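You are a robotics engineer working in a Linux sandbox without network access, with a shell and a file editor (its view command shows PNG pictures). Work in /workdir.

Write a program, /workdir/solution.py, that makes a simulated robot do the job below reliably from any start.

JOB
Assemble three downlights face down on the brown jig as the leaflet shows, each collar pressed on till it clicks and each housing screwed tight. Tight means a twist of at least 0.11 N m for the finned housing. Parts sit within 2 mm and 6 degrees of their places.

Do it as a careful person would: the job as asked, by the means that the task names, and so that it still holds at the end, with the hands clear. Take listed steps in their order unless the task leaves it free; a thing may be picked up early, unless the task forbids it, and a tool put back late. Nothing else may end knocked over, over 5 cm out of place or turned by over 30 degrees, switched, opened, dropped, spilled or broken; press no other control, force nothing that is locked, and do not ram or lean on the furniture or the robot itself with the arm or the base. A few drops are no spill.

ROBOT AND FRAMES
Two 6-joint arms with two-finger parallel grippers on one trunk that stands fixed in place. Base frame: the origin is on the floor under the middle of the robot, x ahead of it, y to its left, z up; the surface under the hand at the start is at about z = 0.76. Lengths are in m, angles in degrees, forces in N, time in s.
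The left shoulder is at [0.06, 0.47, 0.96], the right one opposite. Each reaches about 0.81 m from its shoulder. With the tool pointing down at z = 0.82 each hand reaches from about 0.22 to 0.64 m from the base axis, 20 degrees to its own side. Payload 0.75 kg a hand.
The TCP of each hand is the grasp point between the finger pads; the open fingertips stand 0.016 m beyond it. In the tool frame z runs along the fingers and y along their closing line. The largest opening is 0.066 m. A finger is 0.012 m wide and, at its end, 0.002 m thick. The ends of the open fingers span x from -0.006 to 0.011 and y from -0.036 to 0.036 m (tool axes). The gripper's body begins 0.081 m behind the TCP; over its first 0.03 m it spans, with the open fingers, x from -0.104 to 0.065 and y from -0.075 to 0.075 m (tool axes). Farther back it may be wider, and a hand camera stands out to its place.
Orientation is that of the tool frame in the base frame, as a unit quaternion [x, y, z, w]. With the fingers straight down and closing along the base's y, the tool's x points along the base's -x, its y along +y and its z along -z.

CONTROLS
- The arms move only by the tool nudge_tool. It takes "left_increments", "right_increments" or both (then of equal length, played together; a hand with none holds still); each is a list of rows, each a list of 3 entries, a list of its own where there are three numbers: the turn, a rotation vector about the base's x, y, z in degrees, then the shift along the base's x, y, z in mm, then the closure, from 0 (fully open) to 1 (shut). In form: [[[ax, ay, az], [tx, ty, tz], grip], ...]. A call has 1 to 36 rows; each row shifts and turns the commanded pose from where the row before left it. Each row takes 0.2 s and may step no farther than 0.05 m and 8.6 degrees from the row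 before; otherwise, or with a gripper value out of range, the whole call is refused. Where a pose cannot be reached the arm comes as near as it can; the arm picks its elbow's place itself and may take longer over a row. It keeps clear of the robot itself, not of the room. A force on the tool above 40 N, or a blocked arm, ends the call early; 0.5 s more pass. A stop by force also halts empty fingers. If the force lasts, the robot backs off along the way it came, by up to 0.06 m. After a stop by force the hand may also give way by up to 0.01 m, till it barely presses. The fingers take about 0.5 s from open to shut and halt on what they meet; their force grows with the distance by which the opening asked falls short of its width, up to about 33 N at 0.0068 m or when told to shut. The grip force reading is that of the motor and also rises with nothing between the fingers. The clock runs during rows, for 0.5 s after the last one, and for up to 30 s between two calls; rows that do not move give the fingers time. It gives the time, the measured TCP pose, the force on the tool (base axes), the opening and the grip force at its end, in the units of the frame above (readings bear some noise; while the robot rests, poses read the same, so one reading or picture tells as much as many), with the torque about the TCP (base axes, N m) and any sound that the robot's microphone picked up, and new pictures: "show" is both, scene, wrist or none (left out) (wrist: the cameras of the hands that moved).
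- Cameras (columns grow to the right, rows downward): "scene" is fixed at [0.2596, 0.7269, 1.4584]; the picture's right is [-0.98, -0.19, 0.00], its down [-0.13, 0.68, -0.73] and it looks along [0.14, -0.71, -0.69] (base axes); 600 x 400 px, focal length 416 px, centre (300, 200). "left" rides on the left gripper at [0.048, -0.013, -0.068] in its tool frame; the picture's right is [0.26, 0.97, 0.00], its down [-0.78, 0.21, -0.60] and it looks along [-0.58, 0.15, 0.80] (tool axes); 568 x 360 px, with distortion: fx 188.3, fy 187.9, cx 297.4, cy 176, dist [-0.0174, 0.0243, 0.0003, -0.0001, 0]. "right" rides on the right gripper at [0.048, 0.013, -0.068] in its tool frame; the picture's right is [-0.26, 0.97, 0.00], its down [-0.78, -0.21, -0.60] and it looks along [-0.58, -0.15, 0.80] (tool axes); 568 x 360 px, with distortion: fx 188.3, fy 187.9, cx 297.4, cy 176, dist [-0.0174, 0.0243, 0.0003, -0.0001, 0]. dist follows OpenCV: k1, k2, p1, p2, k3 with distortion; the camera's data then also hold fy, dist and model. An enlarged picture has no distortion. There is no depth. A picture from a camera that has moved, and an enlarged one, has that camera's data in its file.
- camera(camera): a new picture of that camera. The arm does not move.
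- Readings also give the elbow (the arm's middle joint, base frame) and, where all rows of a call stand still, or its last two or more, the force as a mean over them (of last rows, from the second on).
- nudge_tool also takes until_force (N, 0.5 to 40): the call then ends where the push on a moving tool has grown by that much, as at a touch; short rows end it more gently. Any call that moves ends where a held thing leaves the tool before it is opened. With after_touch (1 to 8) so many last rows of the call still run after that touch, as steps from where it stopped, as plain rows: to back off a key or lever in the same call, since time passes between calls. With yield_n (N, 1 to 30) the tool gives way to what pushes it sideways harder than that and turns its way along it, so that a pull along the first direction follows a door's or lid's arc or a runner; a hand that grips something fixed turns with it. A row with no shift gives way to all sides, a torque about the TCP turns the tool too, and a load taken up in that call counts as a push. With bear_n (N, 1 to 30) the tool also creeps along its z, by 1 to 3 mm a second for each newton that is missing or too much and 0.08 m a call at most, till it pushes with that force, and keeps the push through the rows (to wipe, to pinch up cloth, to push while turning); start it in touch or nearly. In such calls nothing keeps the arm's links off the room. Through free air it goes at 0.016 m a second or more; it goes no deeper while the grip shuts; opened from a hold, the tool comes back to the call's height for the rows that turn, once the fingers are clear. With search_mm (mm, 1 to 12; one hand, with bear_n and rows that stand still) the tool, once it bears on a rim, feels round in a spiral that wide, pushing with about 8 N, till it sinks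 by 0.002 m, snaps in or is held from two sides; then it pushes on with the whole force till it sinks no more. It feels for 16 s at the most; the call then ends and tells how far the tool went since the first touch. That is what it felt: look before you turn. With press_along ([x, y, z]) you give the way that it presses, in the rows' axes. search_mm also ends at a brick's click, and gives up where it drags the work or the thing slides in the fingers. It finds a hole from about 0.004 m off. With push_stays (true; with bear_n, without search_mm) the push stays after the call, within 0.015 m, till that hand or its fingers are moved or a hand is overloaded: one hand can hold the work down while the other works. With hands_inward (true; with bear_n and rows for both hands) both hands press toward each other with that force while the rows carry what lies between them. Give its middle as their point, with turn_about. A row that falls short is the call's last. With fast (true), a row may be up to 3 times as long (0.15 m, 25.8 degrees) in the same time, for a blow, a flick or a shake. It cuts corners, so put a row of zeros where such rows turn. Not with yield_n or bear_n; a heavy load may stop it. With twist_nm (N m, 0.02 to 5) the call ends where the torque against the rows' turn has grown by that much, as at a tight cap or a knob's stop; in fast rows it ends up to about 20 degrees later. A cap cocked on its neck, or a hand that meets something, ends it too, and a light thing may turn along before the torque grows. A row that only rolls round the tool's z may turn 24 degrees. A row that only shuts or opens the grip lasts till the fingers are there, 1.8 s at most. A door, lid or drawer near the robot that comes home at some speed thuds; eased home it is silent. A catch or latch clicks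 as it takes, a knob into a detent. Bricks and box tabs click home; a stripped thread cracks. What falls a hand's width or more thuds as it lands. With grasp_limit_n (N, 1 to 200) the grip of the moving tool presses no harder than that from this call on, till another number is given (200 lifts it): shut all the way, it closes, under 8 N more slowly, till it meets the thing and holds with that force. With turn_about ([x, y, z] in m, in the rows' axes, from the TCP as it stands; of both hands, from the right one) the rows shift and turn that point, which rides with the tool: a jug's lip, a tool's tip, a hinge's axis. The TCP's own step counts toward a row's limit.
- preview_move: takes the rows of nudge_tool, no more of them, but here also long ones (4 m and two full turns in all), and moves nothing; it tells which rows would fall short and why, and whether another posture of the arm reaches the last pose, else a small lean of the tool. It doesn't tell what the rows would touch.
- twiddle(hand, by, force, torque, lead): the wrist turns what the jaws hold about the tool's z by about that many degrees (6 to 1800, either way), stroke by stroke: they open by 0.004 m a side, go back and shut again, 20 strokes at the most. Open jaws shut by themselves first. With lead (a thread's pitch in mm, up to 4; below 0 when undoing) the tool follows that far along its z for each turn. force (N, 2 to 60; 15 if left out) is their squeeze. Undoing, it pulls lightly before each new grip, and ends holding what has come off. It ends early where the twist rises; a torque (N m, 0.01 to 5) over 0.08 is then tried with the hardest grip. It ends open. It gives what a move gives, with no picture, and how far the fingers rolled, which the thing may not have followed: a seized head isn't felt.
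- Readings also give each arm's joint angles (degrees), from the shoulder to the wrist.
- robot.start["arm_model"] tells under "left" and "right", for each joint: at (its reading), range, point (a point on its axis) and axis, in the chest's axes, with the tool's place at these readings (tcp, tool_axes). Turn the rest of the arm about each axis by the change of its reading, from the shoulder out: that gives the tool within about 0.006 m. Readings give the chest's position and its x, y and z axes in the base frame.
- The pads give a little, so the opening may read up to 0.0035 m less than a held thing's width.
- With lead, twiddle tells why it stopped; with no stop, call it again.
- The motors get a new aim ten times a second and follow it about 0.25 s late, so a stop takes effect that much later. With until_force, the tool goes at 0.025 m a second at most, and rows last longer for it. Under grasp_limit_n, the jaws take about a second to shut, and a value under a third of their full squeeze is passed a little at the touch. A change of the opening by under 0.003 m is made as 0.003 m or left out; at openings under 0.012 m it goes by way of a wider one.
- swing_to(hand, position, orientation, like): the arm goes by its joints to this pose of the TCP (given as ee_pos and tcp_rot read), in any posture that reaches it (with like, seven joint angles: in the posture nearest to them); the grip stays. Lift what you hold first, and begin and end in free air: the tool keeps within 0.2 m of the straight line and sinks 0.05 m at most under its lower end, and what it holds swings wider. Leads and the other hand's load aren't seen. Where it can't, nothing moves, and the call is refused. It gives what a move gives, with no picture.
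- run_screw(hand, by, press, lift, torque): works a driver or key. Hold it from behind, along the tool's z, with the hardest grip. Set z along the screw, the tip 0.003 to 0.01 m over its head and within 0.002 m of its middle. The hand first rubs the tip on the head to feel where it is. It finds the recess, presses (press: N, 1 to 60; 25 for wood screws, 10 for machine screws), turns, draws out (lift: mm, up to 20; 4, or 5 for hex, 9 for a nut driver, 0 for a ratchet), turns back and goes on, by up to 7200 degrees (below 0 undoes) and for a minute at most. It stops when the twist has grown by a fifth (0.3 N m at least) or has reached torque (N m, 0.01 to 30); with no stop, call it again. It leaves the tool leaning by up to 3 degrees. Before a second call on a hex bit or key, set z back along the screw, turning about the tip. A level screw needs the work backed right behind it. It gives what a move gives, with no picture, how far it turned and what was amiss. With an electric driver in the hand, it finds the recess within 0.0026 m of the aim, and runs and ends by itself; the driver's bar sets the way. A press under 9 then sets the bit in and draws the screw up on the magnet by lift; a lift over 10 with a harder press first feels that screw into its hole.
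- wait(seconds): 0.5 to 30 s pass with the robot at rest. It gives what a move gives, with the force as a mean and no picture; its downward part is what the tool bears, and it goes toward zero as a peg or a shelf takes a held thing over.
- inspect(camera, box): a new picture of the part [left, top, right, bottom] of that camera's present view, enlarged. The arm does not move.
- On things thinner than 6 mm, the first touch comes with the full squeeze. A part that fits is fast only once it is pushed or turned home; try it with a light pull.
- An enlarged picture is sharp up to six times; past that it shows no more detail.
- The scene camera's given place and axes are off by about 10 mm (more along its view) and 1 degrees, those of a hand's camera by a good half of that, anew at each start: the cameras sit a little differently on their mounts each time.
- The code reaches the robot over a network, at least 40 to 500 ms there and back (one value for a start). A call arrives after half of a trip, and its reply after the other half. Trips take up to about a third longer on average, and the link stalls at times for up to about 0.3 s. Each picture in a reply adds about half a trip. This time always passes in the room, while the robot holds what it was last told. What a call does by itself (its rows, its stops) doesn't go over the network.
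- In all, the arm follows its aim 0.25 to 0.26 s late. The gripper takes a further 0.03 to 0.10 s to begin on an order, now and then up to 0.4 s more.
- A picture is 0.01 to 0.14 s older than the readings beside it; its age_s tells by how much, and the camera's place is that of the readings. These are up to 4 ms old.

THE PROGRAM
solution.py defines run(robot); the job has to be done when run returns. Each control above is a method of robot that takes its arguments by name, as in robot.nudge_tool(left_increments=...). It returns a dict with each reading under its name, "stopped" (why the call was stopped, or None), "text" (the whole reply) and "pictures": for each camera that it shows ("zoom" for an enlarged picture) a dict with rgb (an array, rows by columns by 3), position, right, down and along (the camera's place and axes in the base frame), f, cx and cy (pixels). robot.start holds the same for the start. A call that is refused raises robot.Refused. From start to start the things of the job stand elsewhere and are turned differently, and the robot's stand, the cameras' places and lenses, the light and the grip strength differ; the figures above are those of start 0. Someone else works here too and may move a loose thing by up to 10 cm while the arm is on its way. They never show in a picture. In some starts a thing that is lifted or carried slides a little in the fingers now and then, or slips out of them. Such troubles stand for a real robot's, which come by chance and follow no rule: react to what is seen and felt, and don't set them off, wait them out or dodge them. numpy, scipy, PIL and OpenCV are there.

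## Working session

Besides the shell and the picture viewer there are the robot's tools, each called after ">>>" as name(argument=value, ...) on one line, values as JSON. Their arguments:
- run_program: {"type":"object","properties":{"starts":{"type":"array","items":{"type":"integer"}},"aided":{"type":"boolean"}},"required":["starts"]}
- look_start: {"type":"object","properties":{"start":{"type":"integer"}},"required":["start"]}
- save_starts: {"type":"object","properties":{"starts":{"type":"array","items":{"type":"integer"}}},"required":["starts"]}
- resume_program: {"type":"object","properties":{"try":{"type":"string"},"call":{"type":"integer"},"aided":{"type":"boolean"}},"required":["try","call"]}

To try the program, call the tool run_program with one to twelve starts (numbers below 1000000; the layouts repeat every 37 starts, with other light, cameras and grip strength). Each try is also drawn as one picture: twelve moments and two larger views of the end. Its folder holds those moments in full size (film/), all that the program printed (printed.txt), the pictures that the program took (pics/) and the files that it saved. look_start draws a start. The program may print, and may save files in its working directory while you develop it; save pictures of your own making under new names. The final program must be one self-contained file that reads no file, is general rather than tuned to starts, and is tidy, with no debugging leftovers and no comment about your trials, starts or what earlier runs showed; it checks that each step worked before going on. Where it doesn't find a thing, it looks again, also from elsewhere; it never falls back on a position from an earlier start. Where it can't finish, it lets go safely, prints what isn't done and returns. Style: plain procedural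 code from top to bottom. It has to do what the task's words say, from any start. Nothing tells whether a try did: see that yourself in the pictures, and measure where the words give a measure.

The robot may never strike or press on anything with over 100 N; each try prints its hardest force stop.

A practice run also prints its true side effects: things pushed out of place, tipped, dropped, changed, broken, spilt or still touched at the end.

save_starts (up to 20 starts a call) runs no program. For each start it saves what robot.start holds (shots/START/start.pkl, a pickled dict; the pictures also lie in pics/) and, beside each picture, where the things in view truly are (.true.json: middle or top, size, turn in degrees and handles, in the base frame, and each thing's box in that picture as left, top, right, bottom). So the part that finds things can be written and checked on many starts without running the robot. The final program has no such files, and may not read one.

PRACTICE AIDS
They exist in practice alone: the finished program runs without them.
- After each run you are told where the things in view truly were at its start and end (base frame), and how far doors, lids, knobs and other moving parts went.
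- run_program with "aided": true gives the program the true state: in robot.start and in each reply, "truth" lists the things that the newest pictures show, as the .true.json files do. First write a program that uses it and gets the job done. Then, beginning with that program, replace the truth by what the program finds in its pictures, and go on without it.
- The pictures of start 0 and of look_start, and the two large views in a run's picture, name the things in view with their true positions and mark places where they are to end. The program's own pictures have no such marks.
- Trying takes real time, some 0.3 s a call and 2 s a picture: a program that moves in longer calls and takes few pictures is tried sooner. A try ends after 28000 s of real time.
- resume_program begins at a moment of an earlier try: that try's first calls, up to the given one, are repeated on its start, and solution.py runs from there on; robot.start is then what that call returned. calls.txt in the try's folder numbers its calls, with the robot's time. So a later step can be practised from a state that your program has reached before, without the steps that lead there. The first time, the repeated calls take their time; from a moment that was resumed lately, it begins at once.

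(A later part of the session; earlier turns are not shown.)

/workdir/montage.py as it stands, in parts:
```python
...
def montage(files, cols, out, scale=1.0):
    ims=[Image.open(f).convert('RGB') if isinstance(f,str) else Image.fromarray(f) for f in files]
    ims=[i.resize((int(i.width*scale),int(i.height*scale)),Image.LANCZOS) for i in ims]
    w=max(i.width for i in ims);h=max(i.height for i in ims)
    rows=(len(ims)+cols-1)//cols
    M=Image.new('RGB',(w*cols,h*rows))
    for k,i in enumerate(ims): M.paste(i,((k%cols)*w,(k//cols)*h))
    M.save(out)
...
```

```bash
cd /workdir; cat tv.py ba1.py t6.py montage.py; ls runs; ls shots/15; cat solution.py | tail -120
```

```text
import numpy as np,cv2,json,glob,pickle
from kin import *
from montage import montage
np.set_printoptions(precision=3,suppress=True,linewidth=200)
def truth(s):
    seen={}
    for f in glob.glob(f'shots/{s%37}/pics/*.true.json'):
        for t in json.load(open(f))['things']: seen[(t['name'],tuple(t['centre']))]=t
    return list(seen.values())
def camof(p):
    return np.array(p['position'],float),Rot.from_matrix(np.array([p['right'],p['down'],p['along']]).T).as_matrix()
def proj(p,P,cam=None):
    c,R=cam or camof(p)
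    Q=(np.asarray(P)-c)@R
    return Q[...,:2]/Q[...,2:]*p['f']+[p['cx'],p['cy']],Q[...,2]
def back(p,uv,z,cam=None):
    c,R=cam or camof(p)
    uv=np.asarray(uv,float)
    d=np.concatenate([(uv-[p['cx'],p['cy']])/p['f'],np.ones(uv.shape[:-1]+(1,))],-1)@R.T
    return c+d*((z-c[2])/d[...,2:])
def circ(c,r,z,n=60):
    a=np.linspace(0,2*np.pi,n,endpoint=False); return np.stack([c[0]+r*np.cos(a),c[1]+r*np.sin(a),0*a+z],1)
from tv import *
from scipy.optimize import least_squares
from scipy.ndimage import map_coordinates
log,shots=pickle.load(open('runs/006_start15/log.pkl','rb'))
T=truth(15)
T+= [dict(name='finned housing',centre=[0.636,-0.139,0.791])]
# params
names=['jx','jy','jyaw','near','far','half','zt','pitch','br','bz','ledr','ledz','ledR','holer','holez','flr','flz']
P0=dict(jx=0.4675,jy=-0.0235,jyaw=0,near=0.061,far=0.051,half=0.170,zt=0.772,pitch=0.112,br=0.0168,bz=0.778,ledr=0.0098,ledz=0.7694,ledR=0.0142,holer=0.0105,holez=0.783,flr=0.035,flz=0.762)
leds=[t['centre'] for t in T if 'led' in t['name']]; bowls=[t['centre'] for t in T if 'bowl' in t['name']]; rings=[t['centre'] for t in T if 'ring' in t['name']]
def model(P,c,side):
    """points, outward offset points, channel, sign"""
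    out=[]
    J=rz(P['jyaw']); o=np.array([P['jx'],P['jy'],0])
    cl=(c-o)@J
    for k,(a,b,n) in enumerate((((-P['near'],-P['half']),(-P['near'],P['half']),(-1,0)),((P['far'],-P['half']),(P['far'],P['half']),(1,0)),((-P['near'],-P['half']),(P['far'],-P['half']),(0,-1)),((-P['near'],P['half']),(P['far'],P['half']),(0,1)))):
        a=np.array(a);b=np.array(b);n=np.array(n)
        m=60 if k<2 else 20
        s=np.linspace(0.03,0.97,m)[:,None]; pts=a+(b-a)*s
        z=0.7603 if side[k] else P['zt']-0.0003
        pts=np.c_[pts,np.full(m,z)]
        out.append((pts@J.T+o,np.tile(np.r_[(b-a)/np.linalg.norm(b-a),0]@J.T,(m,1)),np.tile(np.r_[n,0]@J.T,(m,1)),1,-1))
    def ring(cc,r,z,ch,sg,n=32):
        p=circ(cc,r,z,n); u=circ([0,0],1,0,n)
        out.append((p,np.cross([0,0,1],u),u,ch,sg))
    for k in (-1,0,1): ring(o+J@[0,k*P['pitch'],0],P['br'],P['bz'],0,-1)
    for l in leds: ring(l,P['ledr'],P['ledz'],2,-1,20)
    for l in bowls: ring(l,P['holer'],P['holez'],0,1,20)
    return [np.concatenate([x[i] for x in out]) for i in range(3)]+[np.concatenate([np.full(len(x[0]),x[i]) for x in out]) for i in (3,4)]
def sides(P,c):
    cl=c-[P['jx'],P['jy'],0]
    return [cl[0]<-P['near'],cl[0]>P['far'],cl[1]<-P['half'],cl[1]>P['half']]
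def feats(rgb):
    f=cv2.GaussianBlur(rgb.astype('f4'),(0,0),0.7); s=f.sum(2)+30
    return np.stack([f.mean(2)/150,(f[...,0]-f[...,1])/60,(f[...,2]-f[...,0])/30])
def search(p,F,cam,M,rng):
    X,Tn,N,ch,sg=M
    uv,z=proj(p,X,cam); t=proj(p,X+1e-4*Tn,cam)[0]-uv; n=np.c_[-t[:,1],t[:,0]]; n/=np.linalg.norm(n,axis=1)[:,None]
    n*=np.sign(((proj(p,X+1e-4*N,cam)[0]-uv)*n).sum(1))[:,None]
    s=np.arange(-rng-1,rng+1.01,0.25); S=uv[:,None]+n[:,None]*s[:,None]
    ok=(z>0.02)&(z<0.3)&(uv[:,0]>2)&(uv[:,0]<565)&(uv[:,1]>2)&(uv[:,1]<354)
    V=map_coordinates(F,[np.repeat(ch[:,None],len(s),1),S[...,1]-OFF,S[...,0]-OFF],order=1,mode='nearest')
    G=(V[:,8:]-V[:,:-8])*sg[:,None]; s=s[4:-4]
    fm=map_coordinates(p['fm'],[S[...,1],S[...,0]],order=0,mode='constant',cval=1)[:,4:-4]
    G[fm>0]=0
    k=G.argmax(1); i=np.arange(len(k)); g=G[i,k]
    w=np.clip(G-0.6*g[:,None],0,None)*(np.abs(s-s[k][:,None])<2)
    d=(w*s).sum(1)/(w.sum(1)+1e-9)
    ok&=(g>0.12)&(k>0)&(k<len(s)-1)
    return ok,uv+n*d[:,None],n
OFF=0.0
for h in ('left','right'):
    A=np.array([p['rgb'].max(2) for tag,hh,p,_,_ in shots if hh==h])
    fm=(np.percentile(A,85,axis=0)<75).astype('u1'); fm[:100]=0
    fm=cv2.dilate(fm,np.ones((7,7)))
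    for tag,hh,p,_,_ in shots:
        if hh==h: p['fm']=fm
def camx(p,r,h,x):
    c,R=camof(p); t=np.array(r[h+'_ee_pos']); dR=Rot.from_rotvec(x[:3]).as_matrix()
    return t+x[3:]+dR@(c-t),dR@R
S=[s for s in shots if s[0]=='cal']
Fs=[feats(s[2]['rgb']) for s in S]
X=np.zeros((len(S),6)); P=dict(P0)
def fitcam(i,rng,prior,x0):
    tag,h,p,cmd,r=S[i]; cam=camx(p,r,h,X[i]); sd=sides(P,cam[0]); M=model(P,cam[0],sd)
    if rng>8: keep=M[3]==1; M=[m[keep] for m in M]
    ok,tg,n=search(p,Fs[i],cam,M,rng)
    def res(x): return np.r_[((proj(p,M[0][ok],camx(p,r,h,x))[0]-tg[ok])*n[ok]).sum(1),(x-x0)/prior]
    X[i]=least_squares(res,X[i],loss='cauchy',f_scale=max(0.4,rng/6)).x
    return sd,ok,tg,n,res(X[i])[:-6]
prior=np.array([0.01]*3+[0.001]*3)
for it in range(4):
    for i in range(len(S)):
        idx=[k for k in range(len(S)) if S[k][1]==S[i][1]]
        x0=np.median(X[idx],0) if it else np.zeros(6)
        X[i]=x0
        for rng in (30,20,10,6,4,3): o=fitcam(i,rng,prior*(1 if rng>8 else 5),x0)
    for rep in range(3):
        O=[fitcam(i,5 if it==0 else 2.5,prior*8,X[i].copy()) for i in range(len(S))]
        free=['jx','jy','jyaw','near','far','half','zt','pitch','br','bz','ledr','holer','holez']
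        def resi(i,x,PP):
            tag,h,p,cmd,r=S[i]; sd,ok,tg,n,_=O[i]; cam=camx(p,r,h,x)
            return ((proj(p,model(PP,cam[0],sd)[0][ok],cam)[0]-tg[ok])*n[ok]).sum(1)
        H=np.zeros((len(free),)*2);b=np.zeros(len(free));loc=[]
        for i in range(len(S)):
            r0=resi(i,X[i],P); w=1/(1+(r0/0.4)**2)
            A=np.array([(resi(i,X[i]+1e-6*e,P)-r0)/1e-6 for e in np.eye(6)]).T
            B=np.array([(resi(i,X[i],{**P,k:P[k]+1e-6})-r0)/1e-6 for k in free]).T
            Hi=np.linalg.inv(A.T@(A*w[:,None])+np.diag(1/(prior*8)**2)); C=A.T@(B*w[:,None])
            H+=B.T@(B*w[:,None])-C.T@Hi@C; b+=B.T@(w*r0)-C.T@Hi@(A.T@(w*r0)); loc.append((Hi,C,A.T@(w*r0)))
        d=-np.linalg.solve(H,b)
        for k,v in zip(free,d): P[k]+=v
        for i,(Hi,C,g) in enumerate(loc): X[i]-=Hi@(g+C@d)
    print({k:round(P[k]*1000,2) for k in free},np.median(np.abs(np.concatenate([o[4] for o in O]))))
for i in range(len(S)):
    tag,h,p,cmd,r=S[i]
    print(i,h,np.degrees(X[i,:3]).round(1),(X[i,3:]*1000).round(1),O[i][1].sum(),np.median(np.abs(O[i][4])).round(2),r[h+'_joint angles'])
pickle.dump((X,P),open('ba1.pkl','wb'))
ims=[]
for i in (0,5,10,20,30,45):
    tag,h,p,cmd,r=S[i]; cam=camx(p,r,h,X[i]); im=p['rgb'].copy(); im=cv2.resize(im,None,fx=1.7,fy=1.7)
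    uv,z=proj(p,model(P,cam[0],sides(P,cam[0]))[0],cam)
    for (u,v),zz,ok in zip(uv,z,O[i][1]):
        if zz>0.02: cv2.circle(im,(int((u+.5)*1.7*16-8),int((v+.5)*1.7*16-8)),16,(0,255,0) if ok else (255,0,0),-1,cv2.LINE_AA,4)
    ims.append(im)
montage(ims,2,'v/a.png')
from tv import *
from scipy.optimize import least_squares
log,shots=pickle.load(open('runs/006_start15/log.pkl','rb'))
X,P=pickle.load(open('ba1.pkl','rb'))
S=[s for s in shots if s[0]=='cal']
def rv(v): return Rot.from_rotvec(v).as_matrix()
for hand in ('right','left'):
    D=[]
    for (tag,h,p,cmd,r),x in zip(S,X):
        if h!=hand: continue
        c,R=camof(p); t=np.array(r[h+'_ee_pos']); Rt=Rot.from_quat(r[h+'_tcp_rot']).as_matrix(); dR=rv(x[:3])
        D.append((t,Rt,c,R,t+x[3:]+dR@(c-t),dR@R,ik(h,t,Rt),ik(h,*cmd)))
    print(hand,'mount',np.mean([(d[2]-d[0])@d[1] for d in D],0)*1000,np.std([(d[2]-d[0])@d[1] for d in D],0)*1000)
    Rm=Rot.from_matrix([d[1].T@d[3] for d in D]); print(Rm.mean().as_matrix().T.round(5).tolist(),np.degrees((Rm*Rm.mean().inv()).as_rotvec().std(0)))
    def basis(d,name):
        t,Rt,c,R,_,_,q,qc=d; J=fk(hand,q,True); I=np.eye(3);Z=np.zeros((3,3))
        if name=='joint': return J
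        if name=='jrot': return np.vstack([0*J[:3],J[3:]])
        if name=='mountR': return np.vstack([np.cross(Rt.T,t-c).T,Rt])
        if name=='mountT': return np.vstack([Rt,Z])
        if name=='baseT': return np.vstack([I,Z])
        if name=='rotT': return np.vstack([Z,I])
        if name=='baseR': return np.vstack([np.cross(I,t-SHOULDER[hand]).T,I])
        if name=='grav':
            g=np.array([0,0,-1.]); s=SHOULDER[hand]; R2=rz(q[0])@ry(q[1]); e=s+UPPER*R2[:,2]; w=t-HAND*Rt[:,2]; m=w+0.1*Rt[:,2]
            tq=np.array([0,np.cross((e-s)*.5*1+(0.5*(e+w)-s)*1+(m-s)*1,g)@J[3:,1],np.cross((w-e)*.5+(m-e),g)@J[3:,2],np.cross(m-w,g)@J[3:,3],np.cross(m-w,g)@J[3:,4],0])
            return (J*tq)[:,1:5]
        if name=='scale': return J*(q-np.mean([d[6] for d in D],0))
        if name=='play': return J*np.sign(qc-q-np.radians([0,-1.3,-.3,0,0,.15]))
    y=np.array([np.r_[x[3:],x[:3]] for s,x in zip(S,X) if s[1]==hand]); W=np.array([1/.0004]*3+[1/np.radians(.12)]*3)
    for names in (['baseT','rotT'],['baseT','rotT','mountT','mountR'],['joint','mountT','mountR'],['joint','mountT','mountR','baseT'],['jrot','mountT','mountR','baseT'],['jrot','mountT','mountR','baseT','rotT'],['joint','mountT','mountR','grav'],['joint','mountT','mountR','baseT','baseR'],['joint','mountT','mountR','baseT','baseR','grav'],['joint','mountT','mountR','baseT','baseR','scale'],['joint','mountT','mountR','baseT','baseR','play'],['joint','jrot','mountT','mountR','baseT','baseR']):
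        A=np.array([np.hstack([basis(d,n) for n in names]) for d in D])
        Aw=(A*W[:,None]).reshape(-1,A.shape[2]); th=np.linalg.solve(Aw.T@Aw+np.eye(A.shape[2])/0.05**2,Aw.T@(y*W).ravel())
        res=y-A@th
        print(names,(res[:,:3].std(0)*1000).round(2),np.degrees(res[:,3:].std(0)).round(2)); print('     ',(th*1000).round(1))
import sys
from PIL import Image
def montage(files, cols, out, scale=1.0):
    ims=[Image.open(f).convert('RGB') if isinstance(f,str) else Image.fromarray(f) for f in files]
    ims=[i.resize((int(i.width*scale),int(i.height*scale)),Image.LANCZOS) for i in ims]
    w=max(i.width for i in ims);h=max(i.height for i in ims)
    rows=(len(ims)+cols-1)//cols
    M=Image.new('RGB',(w*cols,h*rows))
    for k,i in enumerate(ims): M.paste(i,((k%cols)*w,(k//cols)*h))
    M.save(out)
if __name__=='__main__':
    montage(sys.argv[4:],int(sys.argv[2]),sys.argv[1],float(sys.argv[3]))
002_start15
003_start15
004_start15
005_start15
006_start15
007_start15
008_start15
009_start15
010_start15
pics
start.pkl
def rx(a): c,s=np.cos(a),np.sin(a); return np.array([[1,0,0],[0,c,-s],[0,s,c]])
def ry(a): c,s=np.cos(a),np.sin(a); return np.array([[c,0,s],[0,1,0],[-s,0,c]])
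def rz(a): c,s=np.cos(a),np.sin(a); return np.array([[c,-s,0],[s,c,0],[0,0,1]])
def fk(h,q,jac=False):
    R1=rz(q[0]); R2=R1@ry(q[1]); R3=R2@ry(q[2]); R4=R3@rz(q[3]); R5=R4@ry(q[4]); R6=R5@rz(q[5])
    s=SHOULDER[h]; e=s+UPPER*R2[:,2]; w=e+FORE*R3[:,2]; p=w+HAND*R6[:,2]
    if not jac: return p,R6
    ax=np.array([R1[:,2],R1[:,1],R1[:,1],R3[:,2],R4[:,1],R6[:,2]])
    return np.hstack([np.cross(ax,p-np.array([s,s,e,w,w,w])),ax]).T
def ik(h,p,R):
    w=p-HAND*R[:,2]-SHOULDER[h]
    d=np.linalg.norm(w)
    c=(d*d-UPPER**2-FORE**2)/(2*UPPER*FORE)
    if abs(c)>1: return None
    q0=np.arctan2(w[1],w[0]); q2=np.arccos(c)
    q1=np.arctan2(np.hypot(w[0],w[1]),w[2])-np.arctan2(FORE*np.sin(q2),UPPER+FORE*c)
    M=(rz(q0)@ry(q1+q2)).T@R
    return np.array([q0,q1,q2,np.arctan2(M[1,2],M[0,2]),np.arccos(np.clip(M[2,2],-1,1)),np.arctan2(M[2,1],-M[2,0])])
def tool(az,pitch):
    return rz(np.radians(az))@ry(np.radians(180-pitch))
import pickle
class Dev:
    def __init__(s,robot):
        s.robot=robot; s.r=robot.start; s.log=[]; s.shots=[]
        s.cmd={h:(np.array(s.r[h+'_ee_pos']),Rot.from_quat(s.r[h+'_tcp_rot']).as_matrix()) for h in ('left','right')}
        s.g={'left':0,'right':0}
    def rec(s,h,r,tag):
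        s.r=r; s.log.append((tag,h,s.cmd[h],{k:v for k,v in r.items() if k not in('pictures','truth')}))
    def rows(s,h,poses,tag='',**k):
        rows=[]
        for p,R in poses:
            p0,R0=s.cmd[h]
            rows.append([list(Rot.from_matrix(R@R0.T).as_rotvec(degrees=True)),list((p-p0)*1000),s.g[h]]); s.cmd[h]=(p,R)
        for i in range(0,len(rows),36):
            r=s.robot.nudge_tool(**{h+'_increments':rows[i:i+36]},**k)
        s.rec(h,r,tag); return r
    def goq(s,h,p,R,tag='',**k):
        q0=ik(h,*s.cmd[h]); q1=ik(h,np.array(p,float),R)
        n=int(max(1,np.abs(np.degrees(q1-q0)).sum()/8,np.linalg.norm(s.cmd[h][0]-p)/0.03))+1
        return s.rows(h,[fk(h,q0+(q1-q0)*(i+1)/n) for i in range(n)],tag,**k)
    def go(s,h,p,R,tag='',step=0.03,**k):
        p0,R0=s.cmd[h]; d=np.array(p)-p0; w=Rot.from_matrix(R@R0.T).as_rotvec()
        n=int(max(1,np.ceil(np.linalg.norm(d)/step),np.ceil(np.degrees(np.linalg.norm(w))/7)))
        return s.rows(h,[(p0+d*(i+1)/n,Rot.from_rotvec(w*(i+1)/n).as_matrix()@R0) for i in range(n)],tag,**k)
    def shot(s,h,tag,box=None):
        r=s.robot.inspect(camera=h,box=box or [0,0,568,360])
        s.shots.append((tag,h,r['pictures']['zoom'],s.cmd.get(h),{k:v for k,v in s.r.items() if k not in('pictures','truth')}))
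    def save(s):
        pickle.dump((s.log,s.shots),open('log.pkl','wb'))
CAL={'right':np.array([3.1,3.5,-0.5,-20.7,32.5,49.5,-1.9,0.9,1.8,0.3,0.7,27.4,5.1,1.6,-0.1])/1000,
     'left':np.array([-1.5,-2.4,1.1,-5.9,37.8,12.9,-2.3,-2.1,6.3,-17.3,0.2,15.7,9.,2.3,1.5])/1000}
for _h in CAL: CAL[_h][5]+=CAL[_h][11]; CAL[_h][11]=0
def qof(h,r):
    a=r[h+'_joint angles']; s=1 if h=='right' else -1
    q=np.radians([s*a[0],a[1]+11.227,a[3]-11.227,s*a[4],a[5],s*a[6]])
    p,R=fk(h,q); J=fk(h,q,True)
    e=np.r_[np.array(r[h+'_ee_pos'])-p,Rot.from_matrix(Rot.from_quat(r[h+'_tcp_rot']).as_matrix()@R.T).as_rotvec()]
    W=np.array([1e4]*3+[1.2e3]*3); A=J*W[:,None]
    return q+np.linalg.solve(A.T@A+np.eye(6)*1.6e3**2,A.T@(e*W))
def toq(h,p,R): return ik(h,np.array(p)-CAL[h][12:],R)-CAL[h][:6]
def toread(h,p,R): return fk(h,toq(h,p,R))
def totrue(h,q):
    p,R=fk(h,q+CAL[h][:6]); return p+CAL[h][12:],R
BAND=np.radians([.15,0.95,.3,.18,.25,.15])
MID={'left':np.zeros(6),'right':np.zeros(6)}
def moveq(D,h,qt,speed=1,**k):
    q=qof(h,D.r); qc=ik(h,*D.cmd[h]); d=qt-q
    new=np.where(np.abs(d)<0.0007,qc,qt+MID[h]+BAND*np.sign(d))
    n=int(max(3,np.abs(np.degrees(new-qc)).sum()/8*speed))+1
    D.rows(h,[fk(h,qc+(new-qc)*(i+1)/n) for i in range(n)],**k)
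    q1=qof(h,D.r); moved=(np.abs(q1-q)>0.002)&(np.sign(q1-q)==np.sign(d))
    obs=new-q1-BAND*np.sign(d)
    stuck=~moved&(np.sign(d)*(obs-MID[h])>0)
    MID[h]=np.where(moved,MID[h]+np.where(np.abs(d)>0.05,0.9,0.6)*(obs-MID[h]),np.where(stuck,obs,MID[h]))
def fine(D,h,p,R,n=4,tol=0.6,verbose=False):
    qt=toq(h,p,R)
    for k in range(n):
        moveq(D,h,qt)
        q=qof(h,D.r); e=(totrue(h,q)[0]-p)*1000
        if verbose: print('  fine',k,e.round(1),np.degrees(qt-q).round(2),np.degrees(MID[h]).round(2))
        if np.abs(e).max()<tol: break
    print('fine',k,e.round(1))
def run(robot):
    np.set_printoptions(suppress=True,linewidth=200)
    D=Dev(robot)
    def grip(h,g):
        D.g[h]=g; D.rows(h,[D.cmd[h]]); D.rec(h,robot.wait(seconds=0.5),'w'); print('width',D.r[h+'_width'],D.r[h+'_gripper_force'])
    def zoom(h,tag,P,rad):
        q=qof(h,D.r); p,R=totrue(h,q); s=1 if h=='right' else -1
        M=np.array([[-0.25624*s,0.96661,0],[-0.77551,-0.20571*s,-0.59689],[-0.577,-0.15279*s,0.80233]])
        Q=M@(R.T@(np.array(P)-p)-[0.0475,0.0126*s,-0.068]); u,v=Q[:2]/Q[2]*188+[297,176]; k=rad/Q[2]*188
        u=np.clip(u,k*1.58,568-k*1.58); v=np.clip(v,k,360-k)
        D.shot(h,tag,[int(u-k*1.58),int(v-k),int(u+k*1.58),int(v+k)])
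    park={'left':([0.3,0.3,0.98],tool(0,0)),'right':([0.3,-0.3,0.98],tool(0,0))}
    for h in park: moveq(D,h,toq(h,*park[h]))
    for name,h,xy,z,az,w,rad in (('led','right',[0.367,-0.06],0.778,50,0.045,0.024),('lens','left',[0.382,0.054],0.778,-60,0.04,0.024),('collar','right',[0.499,-0.25],0.782,25,0.055,0.03),
                       ('bowl','left',[0.296,0.081],0.795,-60,0.05,0.032),('ring','left',[0.412,0.255],0.780,-12,0.064,0.05),('housing','right',[0.388,-0.356],0.812,20,0.066,0.05)):
        o='left' if h=='right' else 'right'; s=1 if h=='right' else -1
        print(name)
        R=tool(az,0); C=xy+[{'bowl':0.773,'housing':0.79,'collar':0.771}.get(name,0.765)]
        D.g[h]=1-w/0.066
        moveq(D,h,toq(h,xy+[0.9],R))
        fine(D,h,xy+[z+0.045],R,2); zoom(h,name+'_pre',C,rad*1.2)
        fine(D,h,xy+[z+0.015],R,3); fine(D,h,xy+[z],R,3,verbose=True); zoom(h,name+'_at',C,rad*1.3)
        grip(h,1); zoom(h,name+'_shut',C,rad*1.3)
        off=np.array([0,0,z-C[2]])
        moveq(D,h,toq(h,xy+[0.88],R)); p,RR=totrue(h,qof(h,D.r)); zoom(h,name+'_up',p+RR@off,rad*1.3)
        H=np.array([0.36,-0.04*s,0.97])
        moveq(D,h,toq(h,H+off,tool(90*s,0)))
        for pitch in (0,35,70):
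            Rh=tool(90*s,pitch)
            fine(D,h,H-Rh@off,Rh,2,1)
            if pitch==0:
                Rv=tool(-90*s,68); cam=H+np.array([0,0.15*s,0])
                fine(D,o,cam-Rv@[0.0475,-0.0126*s,-0.068],Rv,2,1)
            p,RR=totrue(h,qof(h,D.r)); zoom(o,name+'_side%d'%pitch,p+RR@off,rad)
        moveq(D,o,toq(o,*park[o]))
        moveq(D,h,toq(h,xy+[0.9],R)); fine(D,h,xy+[z+0.015],R,2); fine(D,h,xy+[z+0.0005],R,2)
        grip(h,1-w/0.066); moveq(D,h,toq(h,xy+[z+0.03],R));moveq(D,h,toq(h,xy+[0.9],R)); moveq(D,h,toq(h,*park[h]))
        D.save()
```

View /workdir/start0/pics/000_scene.png

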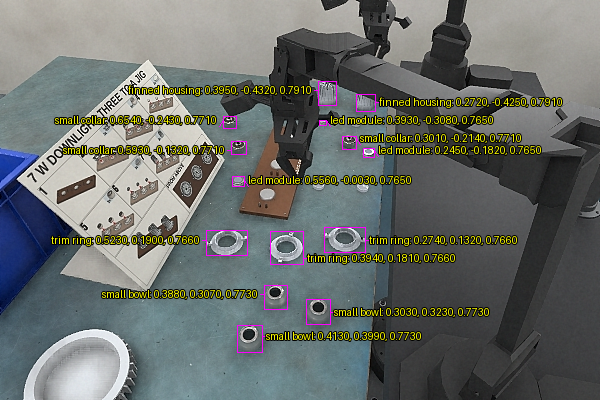

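```bash
cd /workdir; ls v runs/010_start15 runs/010_start15/pics | head -120; python3 -c "
import json;d=json.load(open('shots/15/pics/000_scene.true.json'));print(json.dumps(d)[:3000])"
```

```text
runs/010_start15:
calls.txt
film
film.png
log.pkl
pics
printed.txt
solution.py

runs/010_start15/pics:
000_left.json
000_left.png
000_right.json
000_right.png
000_scene.json
000_scene.png
008_zoom.json
008_zoom.png
014_zoom.json
014_zoom.png
017_zoom.json
017_zoom.png
020_zoom.json
020_zoom.png
027_zoom.json
027_zoom.png
031_zoom.json
031_zoom.png
035_zoom.json
035_zoom.png
056_zoom.json
056_zoom.png
064_zoom.json
064_zoom.png
068_zoom.json
068_zoom.png
070_zoom.json
070_zoom.png
079_zoom.json
079_zoom.png
083_zoom.json
083_zoom.png
087_zoom.json
087_zoom.png
108_zoom.json
108_zoom.png
114_zoom.json
114_zoom.png
117_zoom.json
117_zoom.png
119_zoom.json
119_zoom.png
128_zoom.json
128_zoom.png
131_zoom.json
131_zoom.png
135_zoom.json
135_zoom.png
154_zoom.json
154_zoom.png
162_zoom.json
162_zoom.png
165_zoom.json
165_zoom.png
167_zoom.json
167_zoom.png
175_zoom.json
175_zoom.png
178_zoom.json
178_zoom.png
182_zoom.json
182_zoom.png
200_zoom.json
200_zoom.png
205_zoom.json
205_zoom.png
208_zoom.json
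208_zoom.png
210_zoom.json
210_zoom.png
218_zoom.json
218_zoom.png
222_zoom.json
222_zoom.png
225_zoom.json
225_zoom.png
243_zoom.json
243_zoom.png
248_zoom.json
248_zoom.png
251_zoom.json
251_zoom.png
253_zoom.json
253_zoom.png
261_zoom.json
261_zoom.png
264_zoom.json
264_zoom.png
267_zoom.json
267_zoom.png

v:
a.png
b.png
{"time_s": 0.0, "things": [{"name": "trim ring", "centre": [0.289, 0.279, 0.766], "size": [0.088, 0.07, 0.013], "yaw": 74.0, "tilt": 0, "foot_top_z": [0.76, 0.773], "box": [328, 317, 371, 355]}, {"name": "small bowl", "centre": [0.296, 0.081, 0.773], "size": [0.044, 0.044, 0.026], "yaw": 134.0, "tilt": 0, "foot_top_z": [0.76, 0.786], "box": [368, 244, 391, 268]}, {"name": "led module", "centre": [0.552, -0.006, 0.765], "size": [0.03, 0.029, 0.01], "yaw": 39.0, "tilt": 0, "foot_top_z": [0.76, 0.769], "box": [273, 196, 287, 207]}, {"name": "trim ring", "centre": [0.412, 0.255, 0.766], "size": [0.088, 0.07, 0.013], "yaw": -102.0, "tilt": 0, "foot_top_z": [0.76, 0.773], "box": [266, 284, 307, 318]}, {"name": "small bowl", "centre": [0.425, 0.366, 0.773], "size": [0.044, 0.044, 0.026], "yaw": -161.0, "tilt": 0, "foot_top_z": [0.76, 0.786], "box": [235, 330, 263, 360]}, {"name": "spot lens", "centre": [0.382, 0.054, 0.765], "size": [0.027, 0.026, 0.01], "yaw": -64.0, "tilt": 0, "foot_top_z": [0.76, 0.77]}, {"name": "led module", "centre": [0.367, -0.06, 0.765], "size": [0.03, 0.029, 0.01], "yaw": 172.0, "tilt": 0, "foot_top_z": [0.76, 0.769], "box": [360, 204, 374, 215]}, {"name": "trim ring", "centre": [0.563, 0.266, 0.766], "size": [0.088, 0.07, 0.013], "yaw": -89.0, "tilt": 0, "foot_top_z": [0.76, 0.773], "box": [189, 262, 229, 297]}, {"name": "small bowl", "centre": [0.573, 0.383, 0.773], "size": [0.044, 0.044, 0.026], "yaw": -26.0, "tilt": 0, "foot_top_z":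 [0.76, 0.786], "box": [151, 308, 178, 336]}, {"name": "spot lens", "centre": [0.327, -0.159, 0.765], "size": [0.027, 0.026, 0.01], "yaw": -34.0, "tilt": 0, "foot_top_z": [0.76, 0.77]}, {"name": "led module", "centre": [0.43, -0.274, 0.765], "size": [0.03, 0.029, 0.01], "yaw": -158.0, "tilt": 0, "foot_top_z": [0.76, 0.769], "box": [363, 154, 375, 163]}, {"name": "small collar", "centre": [0.549, -0.166, 0.771], "size": [0.038, 0.038, 0.023], "yaw": -20.0, "tilt": 0, "foot_top_z": [0.76, 0.783], "box": [301, 160, 317, 174]}, {"name": "finned housing", "centre": [0.289, -0.4, 0.791], "size": [0.057, 0.057, 0.062], "yaw": 50.0, "tilt": 0, "foot_top_z": [0.76, 0.822], "box": [423, 124, 448, 155]}, {"name": "small collar", "centre": [0.595, -0.317, 0.771], "size": [0.038, 0.038, 0.023], "yaw": 66.0, "tilt": 0, "foot_top_z": [0.76, 0.783], "box": [308, 131, 322, 143]}, {"name": "finned housing", "centre": [0.388, -0.356, 0.791], "size": [0.057, 0.057, 0.062], "yaw": -172.0, "tilt": 0, "foot_top_z": [0.76, 0.822], "box": [382, 124, 406, 154]}, {"name": "small collar", "centre": [0.499, -0.25, 0.771], "size": [0.038, 0.038, 0.023], "yaw": -84.0, "tilt": 0, "foot_top_z": [0.76, 0.783], "box": [332, 149, 347, 162]}]}
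```

```bash
cd /workdir; cat > t9.py <<'E'
from tv import *
log,shots=pickle.load(open('runs/010_start15/log.pkl','rb'))
ims=[s[2]['rgb'] for s in shots if s[0].split('_')[1] in('pre','shut','side35')]
montage(ims,3,'v/a.png',0.62)
E
python3 t9.py
```

```text
(no output)
```

View /workdir/v/a.png

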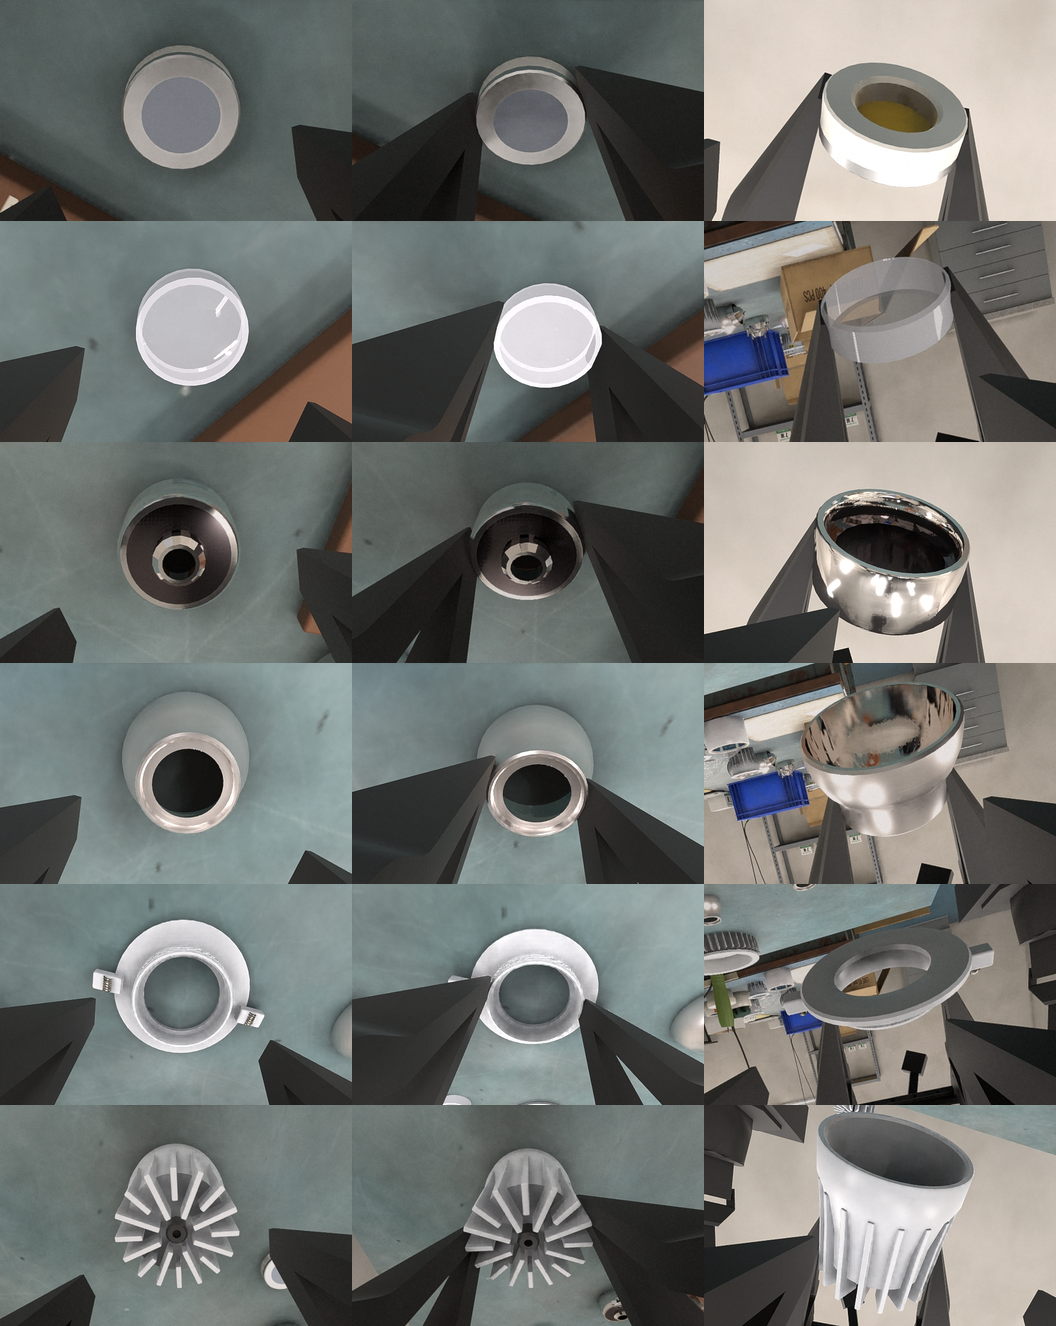

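```bash
cd /workdir; cat t7.py t8.py; for r in 007 008 009; do echo == $r; sed -n '/^def run/,$p' runs/${r}_start15/solution.py; done; python3 -c "import matplotlib; print(matplotlib.__version__)"
```

```text
from tv import *
log,shots=pickle.load(open('runs/010_start15/log.pkl','rb'))
S={s[0]:s for s in shots}
montage([S[k][2]['rgb'] for k in ('led_side0','led_side70','led_up','lens_side0','lens_side35','lens_shut','collar_side0','collar_side70','collar_up','bowl_side0','bowl_side70','bowl_shut')],3,'v/a.png',1.1)
montage([S[k][2]['rgb'] for k in ('ring_side0','ring_side70','ring_pre','housing_side35','housing_side70','housing_up')],3,'v/b.png',1.1)
exec(open('kin.py').read()); exec(open('cal15.py').read())
import pickle
np.set_printoptions(precision=2,suppress=True,linewidth=200)
log,_=pickle.load(open('runs/009_start15/log.pkl','rb'))
G={}
for i,(tag,h,(p,R),r) in enumerate(log):
    if h!='right':continue
    qc=ik(h,p,R); q=qof(h,r)
    G.setdefault(tag,[]).append(np.r_[np.degrees(qc-q)])
for k,v in G.items():
    v=np.array(v); print(k.ljust(9),v.mean(0),v.std(0))
log,_=pickle.load(open('runs/010_start15/log.pkl','rb'))
pq=None
for i,(tag,h,(p,R),r) in enumerate(log[:60]):
    qc=ik(h,p,R); q=qof(h,r)
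    if pq is not None and pq[0]==h and np.abs(q-pq[1]).max()<0.06: print(h[0],'dcmd',np.degrees(qc-pq[2]),'dq',np.degrees(q-pq[1]),'e',np.degrees(qc-q),r[h+'_contact_force'])
    pq=(h,q,qc)
== 007
def run(robot):
    np.set_printoptions(suppress=True,linewidth=200)
    D=Dev(robot)
    r=robot.inspect(camera='left',box=[0,0,568,360]); print(list(r))
    for h in ('left','right'):
        D.goq(h,[0.3,0.25 if h=='left' else -0.25,0.98],tool(0,0))
        for g in (0,0.33,0.66,1):
            D.g[h]=g; D.go(h,*D.cmd[h]); D.rec(h,robot.wait(seconds=0.5),'w'); print(D.r[h+'_width'])
            D.shot(h,'finger',[174,70,414,222])
        D.g[h]=0
    # right camera looks at the left gripper
    D.goq('left',*toread('left',[0.36,0.05,0.95],tool(-45,0)))
    for P,R in (([0.36,-0.06,0.93],tool(90,40)),):
        D.goq('right',*toread('right',P,R))
        for roll in (-45,0,45,90,135):
            D.goq('left',*toread('left',[0.36,0.05,0.95],tool(-45+roll,0)))
            D.shot('right','look')
            D.shot('right','look',[174,100,414,252])
    D.goq('left',[0.3,0.3,1.0],tool(0,0))
    D.goq('right',*toread('right',[0.367,-0.06,0.85],tool(50,0)))
    for z in (0.80,0.785): fine(D,'right',[0.367,-0.06,z],tool(50,0),6)
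    D.shot('right','led',[174,70,414,222])
    D.save()
== 008
def run(robot):
    D=Dev(robot); h='right'; rng=np.random.default_rng(1)
    D.goq('left',[0.3,0.4,1.0],tool(0,0))
    P,R=[0.48,-0.05,0.88],tool(45,12)
    D.goq(h,P,R); q0=ik(h,np.array(P),R)
    def play(qs,tag): D.rows(h,[fk(h,q) for q in qs],tag)
    for name,step,n in (('s1_1',1,1),('s1_5',1,5),('s.3_1',.3,1),('s.1_1',.1,1)):
        for sg in (1,-1):
            q=q0-sg*np.radians(4*step+2); play([q],'pre'); q=q+sg*np.radians(2.5); play([q],'pre')
            for k in range(8):
                play([q+sg*np.radians(step)*(i+1)/n for i in range(n)],name+'%+d'%sg); q=q+sg*np.radians(step)
    W=np.radians([.25,1.0,.45,.45,.45,.4])
    for name,amps in (('dg8',np.linspace(2.5,0.5,8)),('dg16',np.linspace(2.0,0.5,16)),('dg30',np.linspace(2.0,0.5,30))):
        for k in range(12):
            q=q0+np.radians(rng.uniform(-1,1,6))
            play([q+W*a*(-1)**i for i,a in enumerate(amps)]+[q],name)
    for k in range(12):
        q=q0+np.radians(rng.uniform(-1,1,6))
        play([q-W*2-0.01,q-W*2-0.01,q],'back')
    D.save()
== 009
def run(robot):
    D=Dev(robot); h='right'; rng=np.random.default_rng(1)
    D.goq('left',[0.3,0.4,1.0],tool(0,0))
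    P,R=[0.48,-0.05,0.88],tool(45,12)
    D.goq(h,P,R); q0=ik(h,np.array(P),R)
    SG=np.array([1,1,-1,1,-1,1])
    def play(qs,tag): D.rows(h,[fk(h,q) for q in qs],tag)
    for name,step,n in (('s1_1',1,1),('s1_5',1,5),('s.3_1',.3,1),('s.1_1',.1,1)):
        for sg in (1,-1):
            q=q0-sg*np.radians(4*step+2)*SG; D.goq(h,*fk(h,q),'pre'); q=q+sg*np.radians(2.5)*SG; D.goq(h,*fk(h,q),'pre')
            for k in range(8):
                play([q+sg*np.radians(step)*SG*(i+1)/n for i in range(n)],name+'%+d'%sg); q=q+sg*np.radians(step)*SG
    W=np.radians([.25,1.0,.45,.45,.45,.4])
    for name,amps in (('dg8',np.linspace(2.5,0.5,8)),('dg16',np.linspace(2.0,0.5,16)),('dg30',np.linspace(2.0,0.5,30))):
        for k in range(12):
            q=q0+np.radians(rng.uniform(-1,1,6))
            D.goq(h,*fk(h,q),'pre'); play([q+W*SG*a*(-1)**i for i,a in enumerate(amps)]+[q],name)
    for k in range(12):
        q=q0+np.radians(rng.uniform(-1,1,6))
        D.goq(h,*fk(h,q),'pre'); play([q-(W*2+0.01)*SG,q-(W*2+0.01)*SG,q],'back')
    D.save()Traceback (most recent call last):
  File "<string>", line 1, in <module>
    import matplotlib; print(matplotlib.__version__)
    ^^^^^^^^^^^^^^^^^
ModuleNotFoundError: No module named 'matplotlib'
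```

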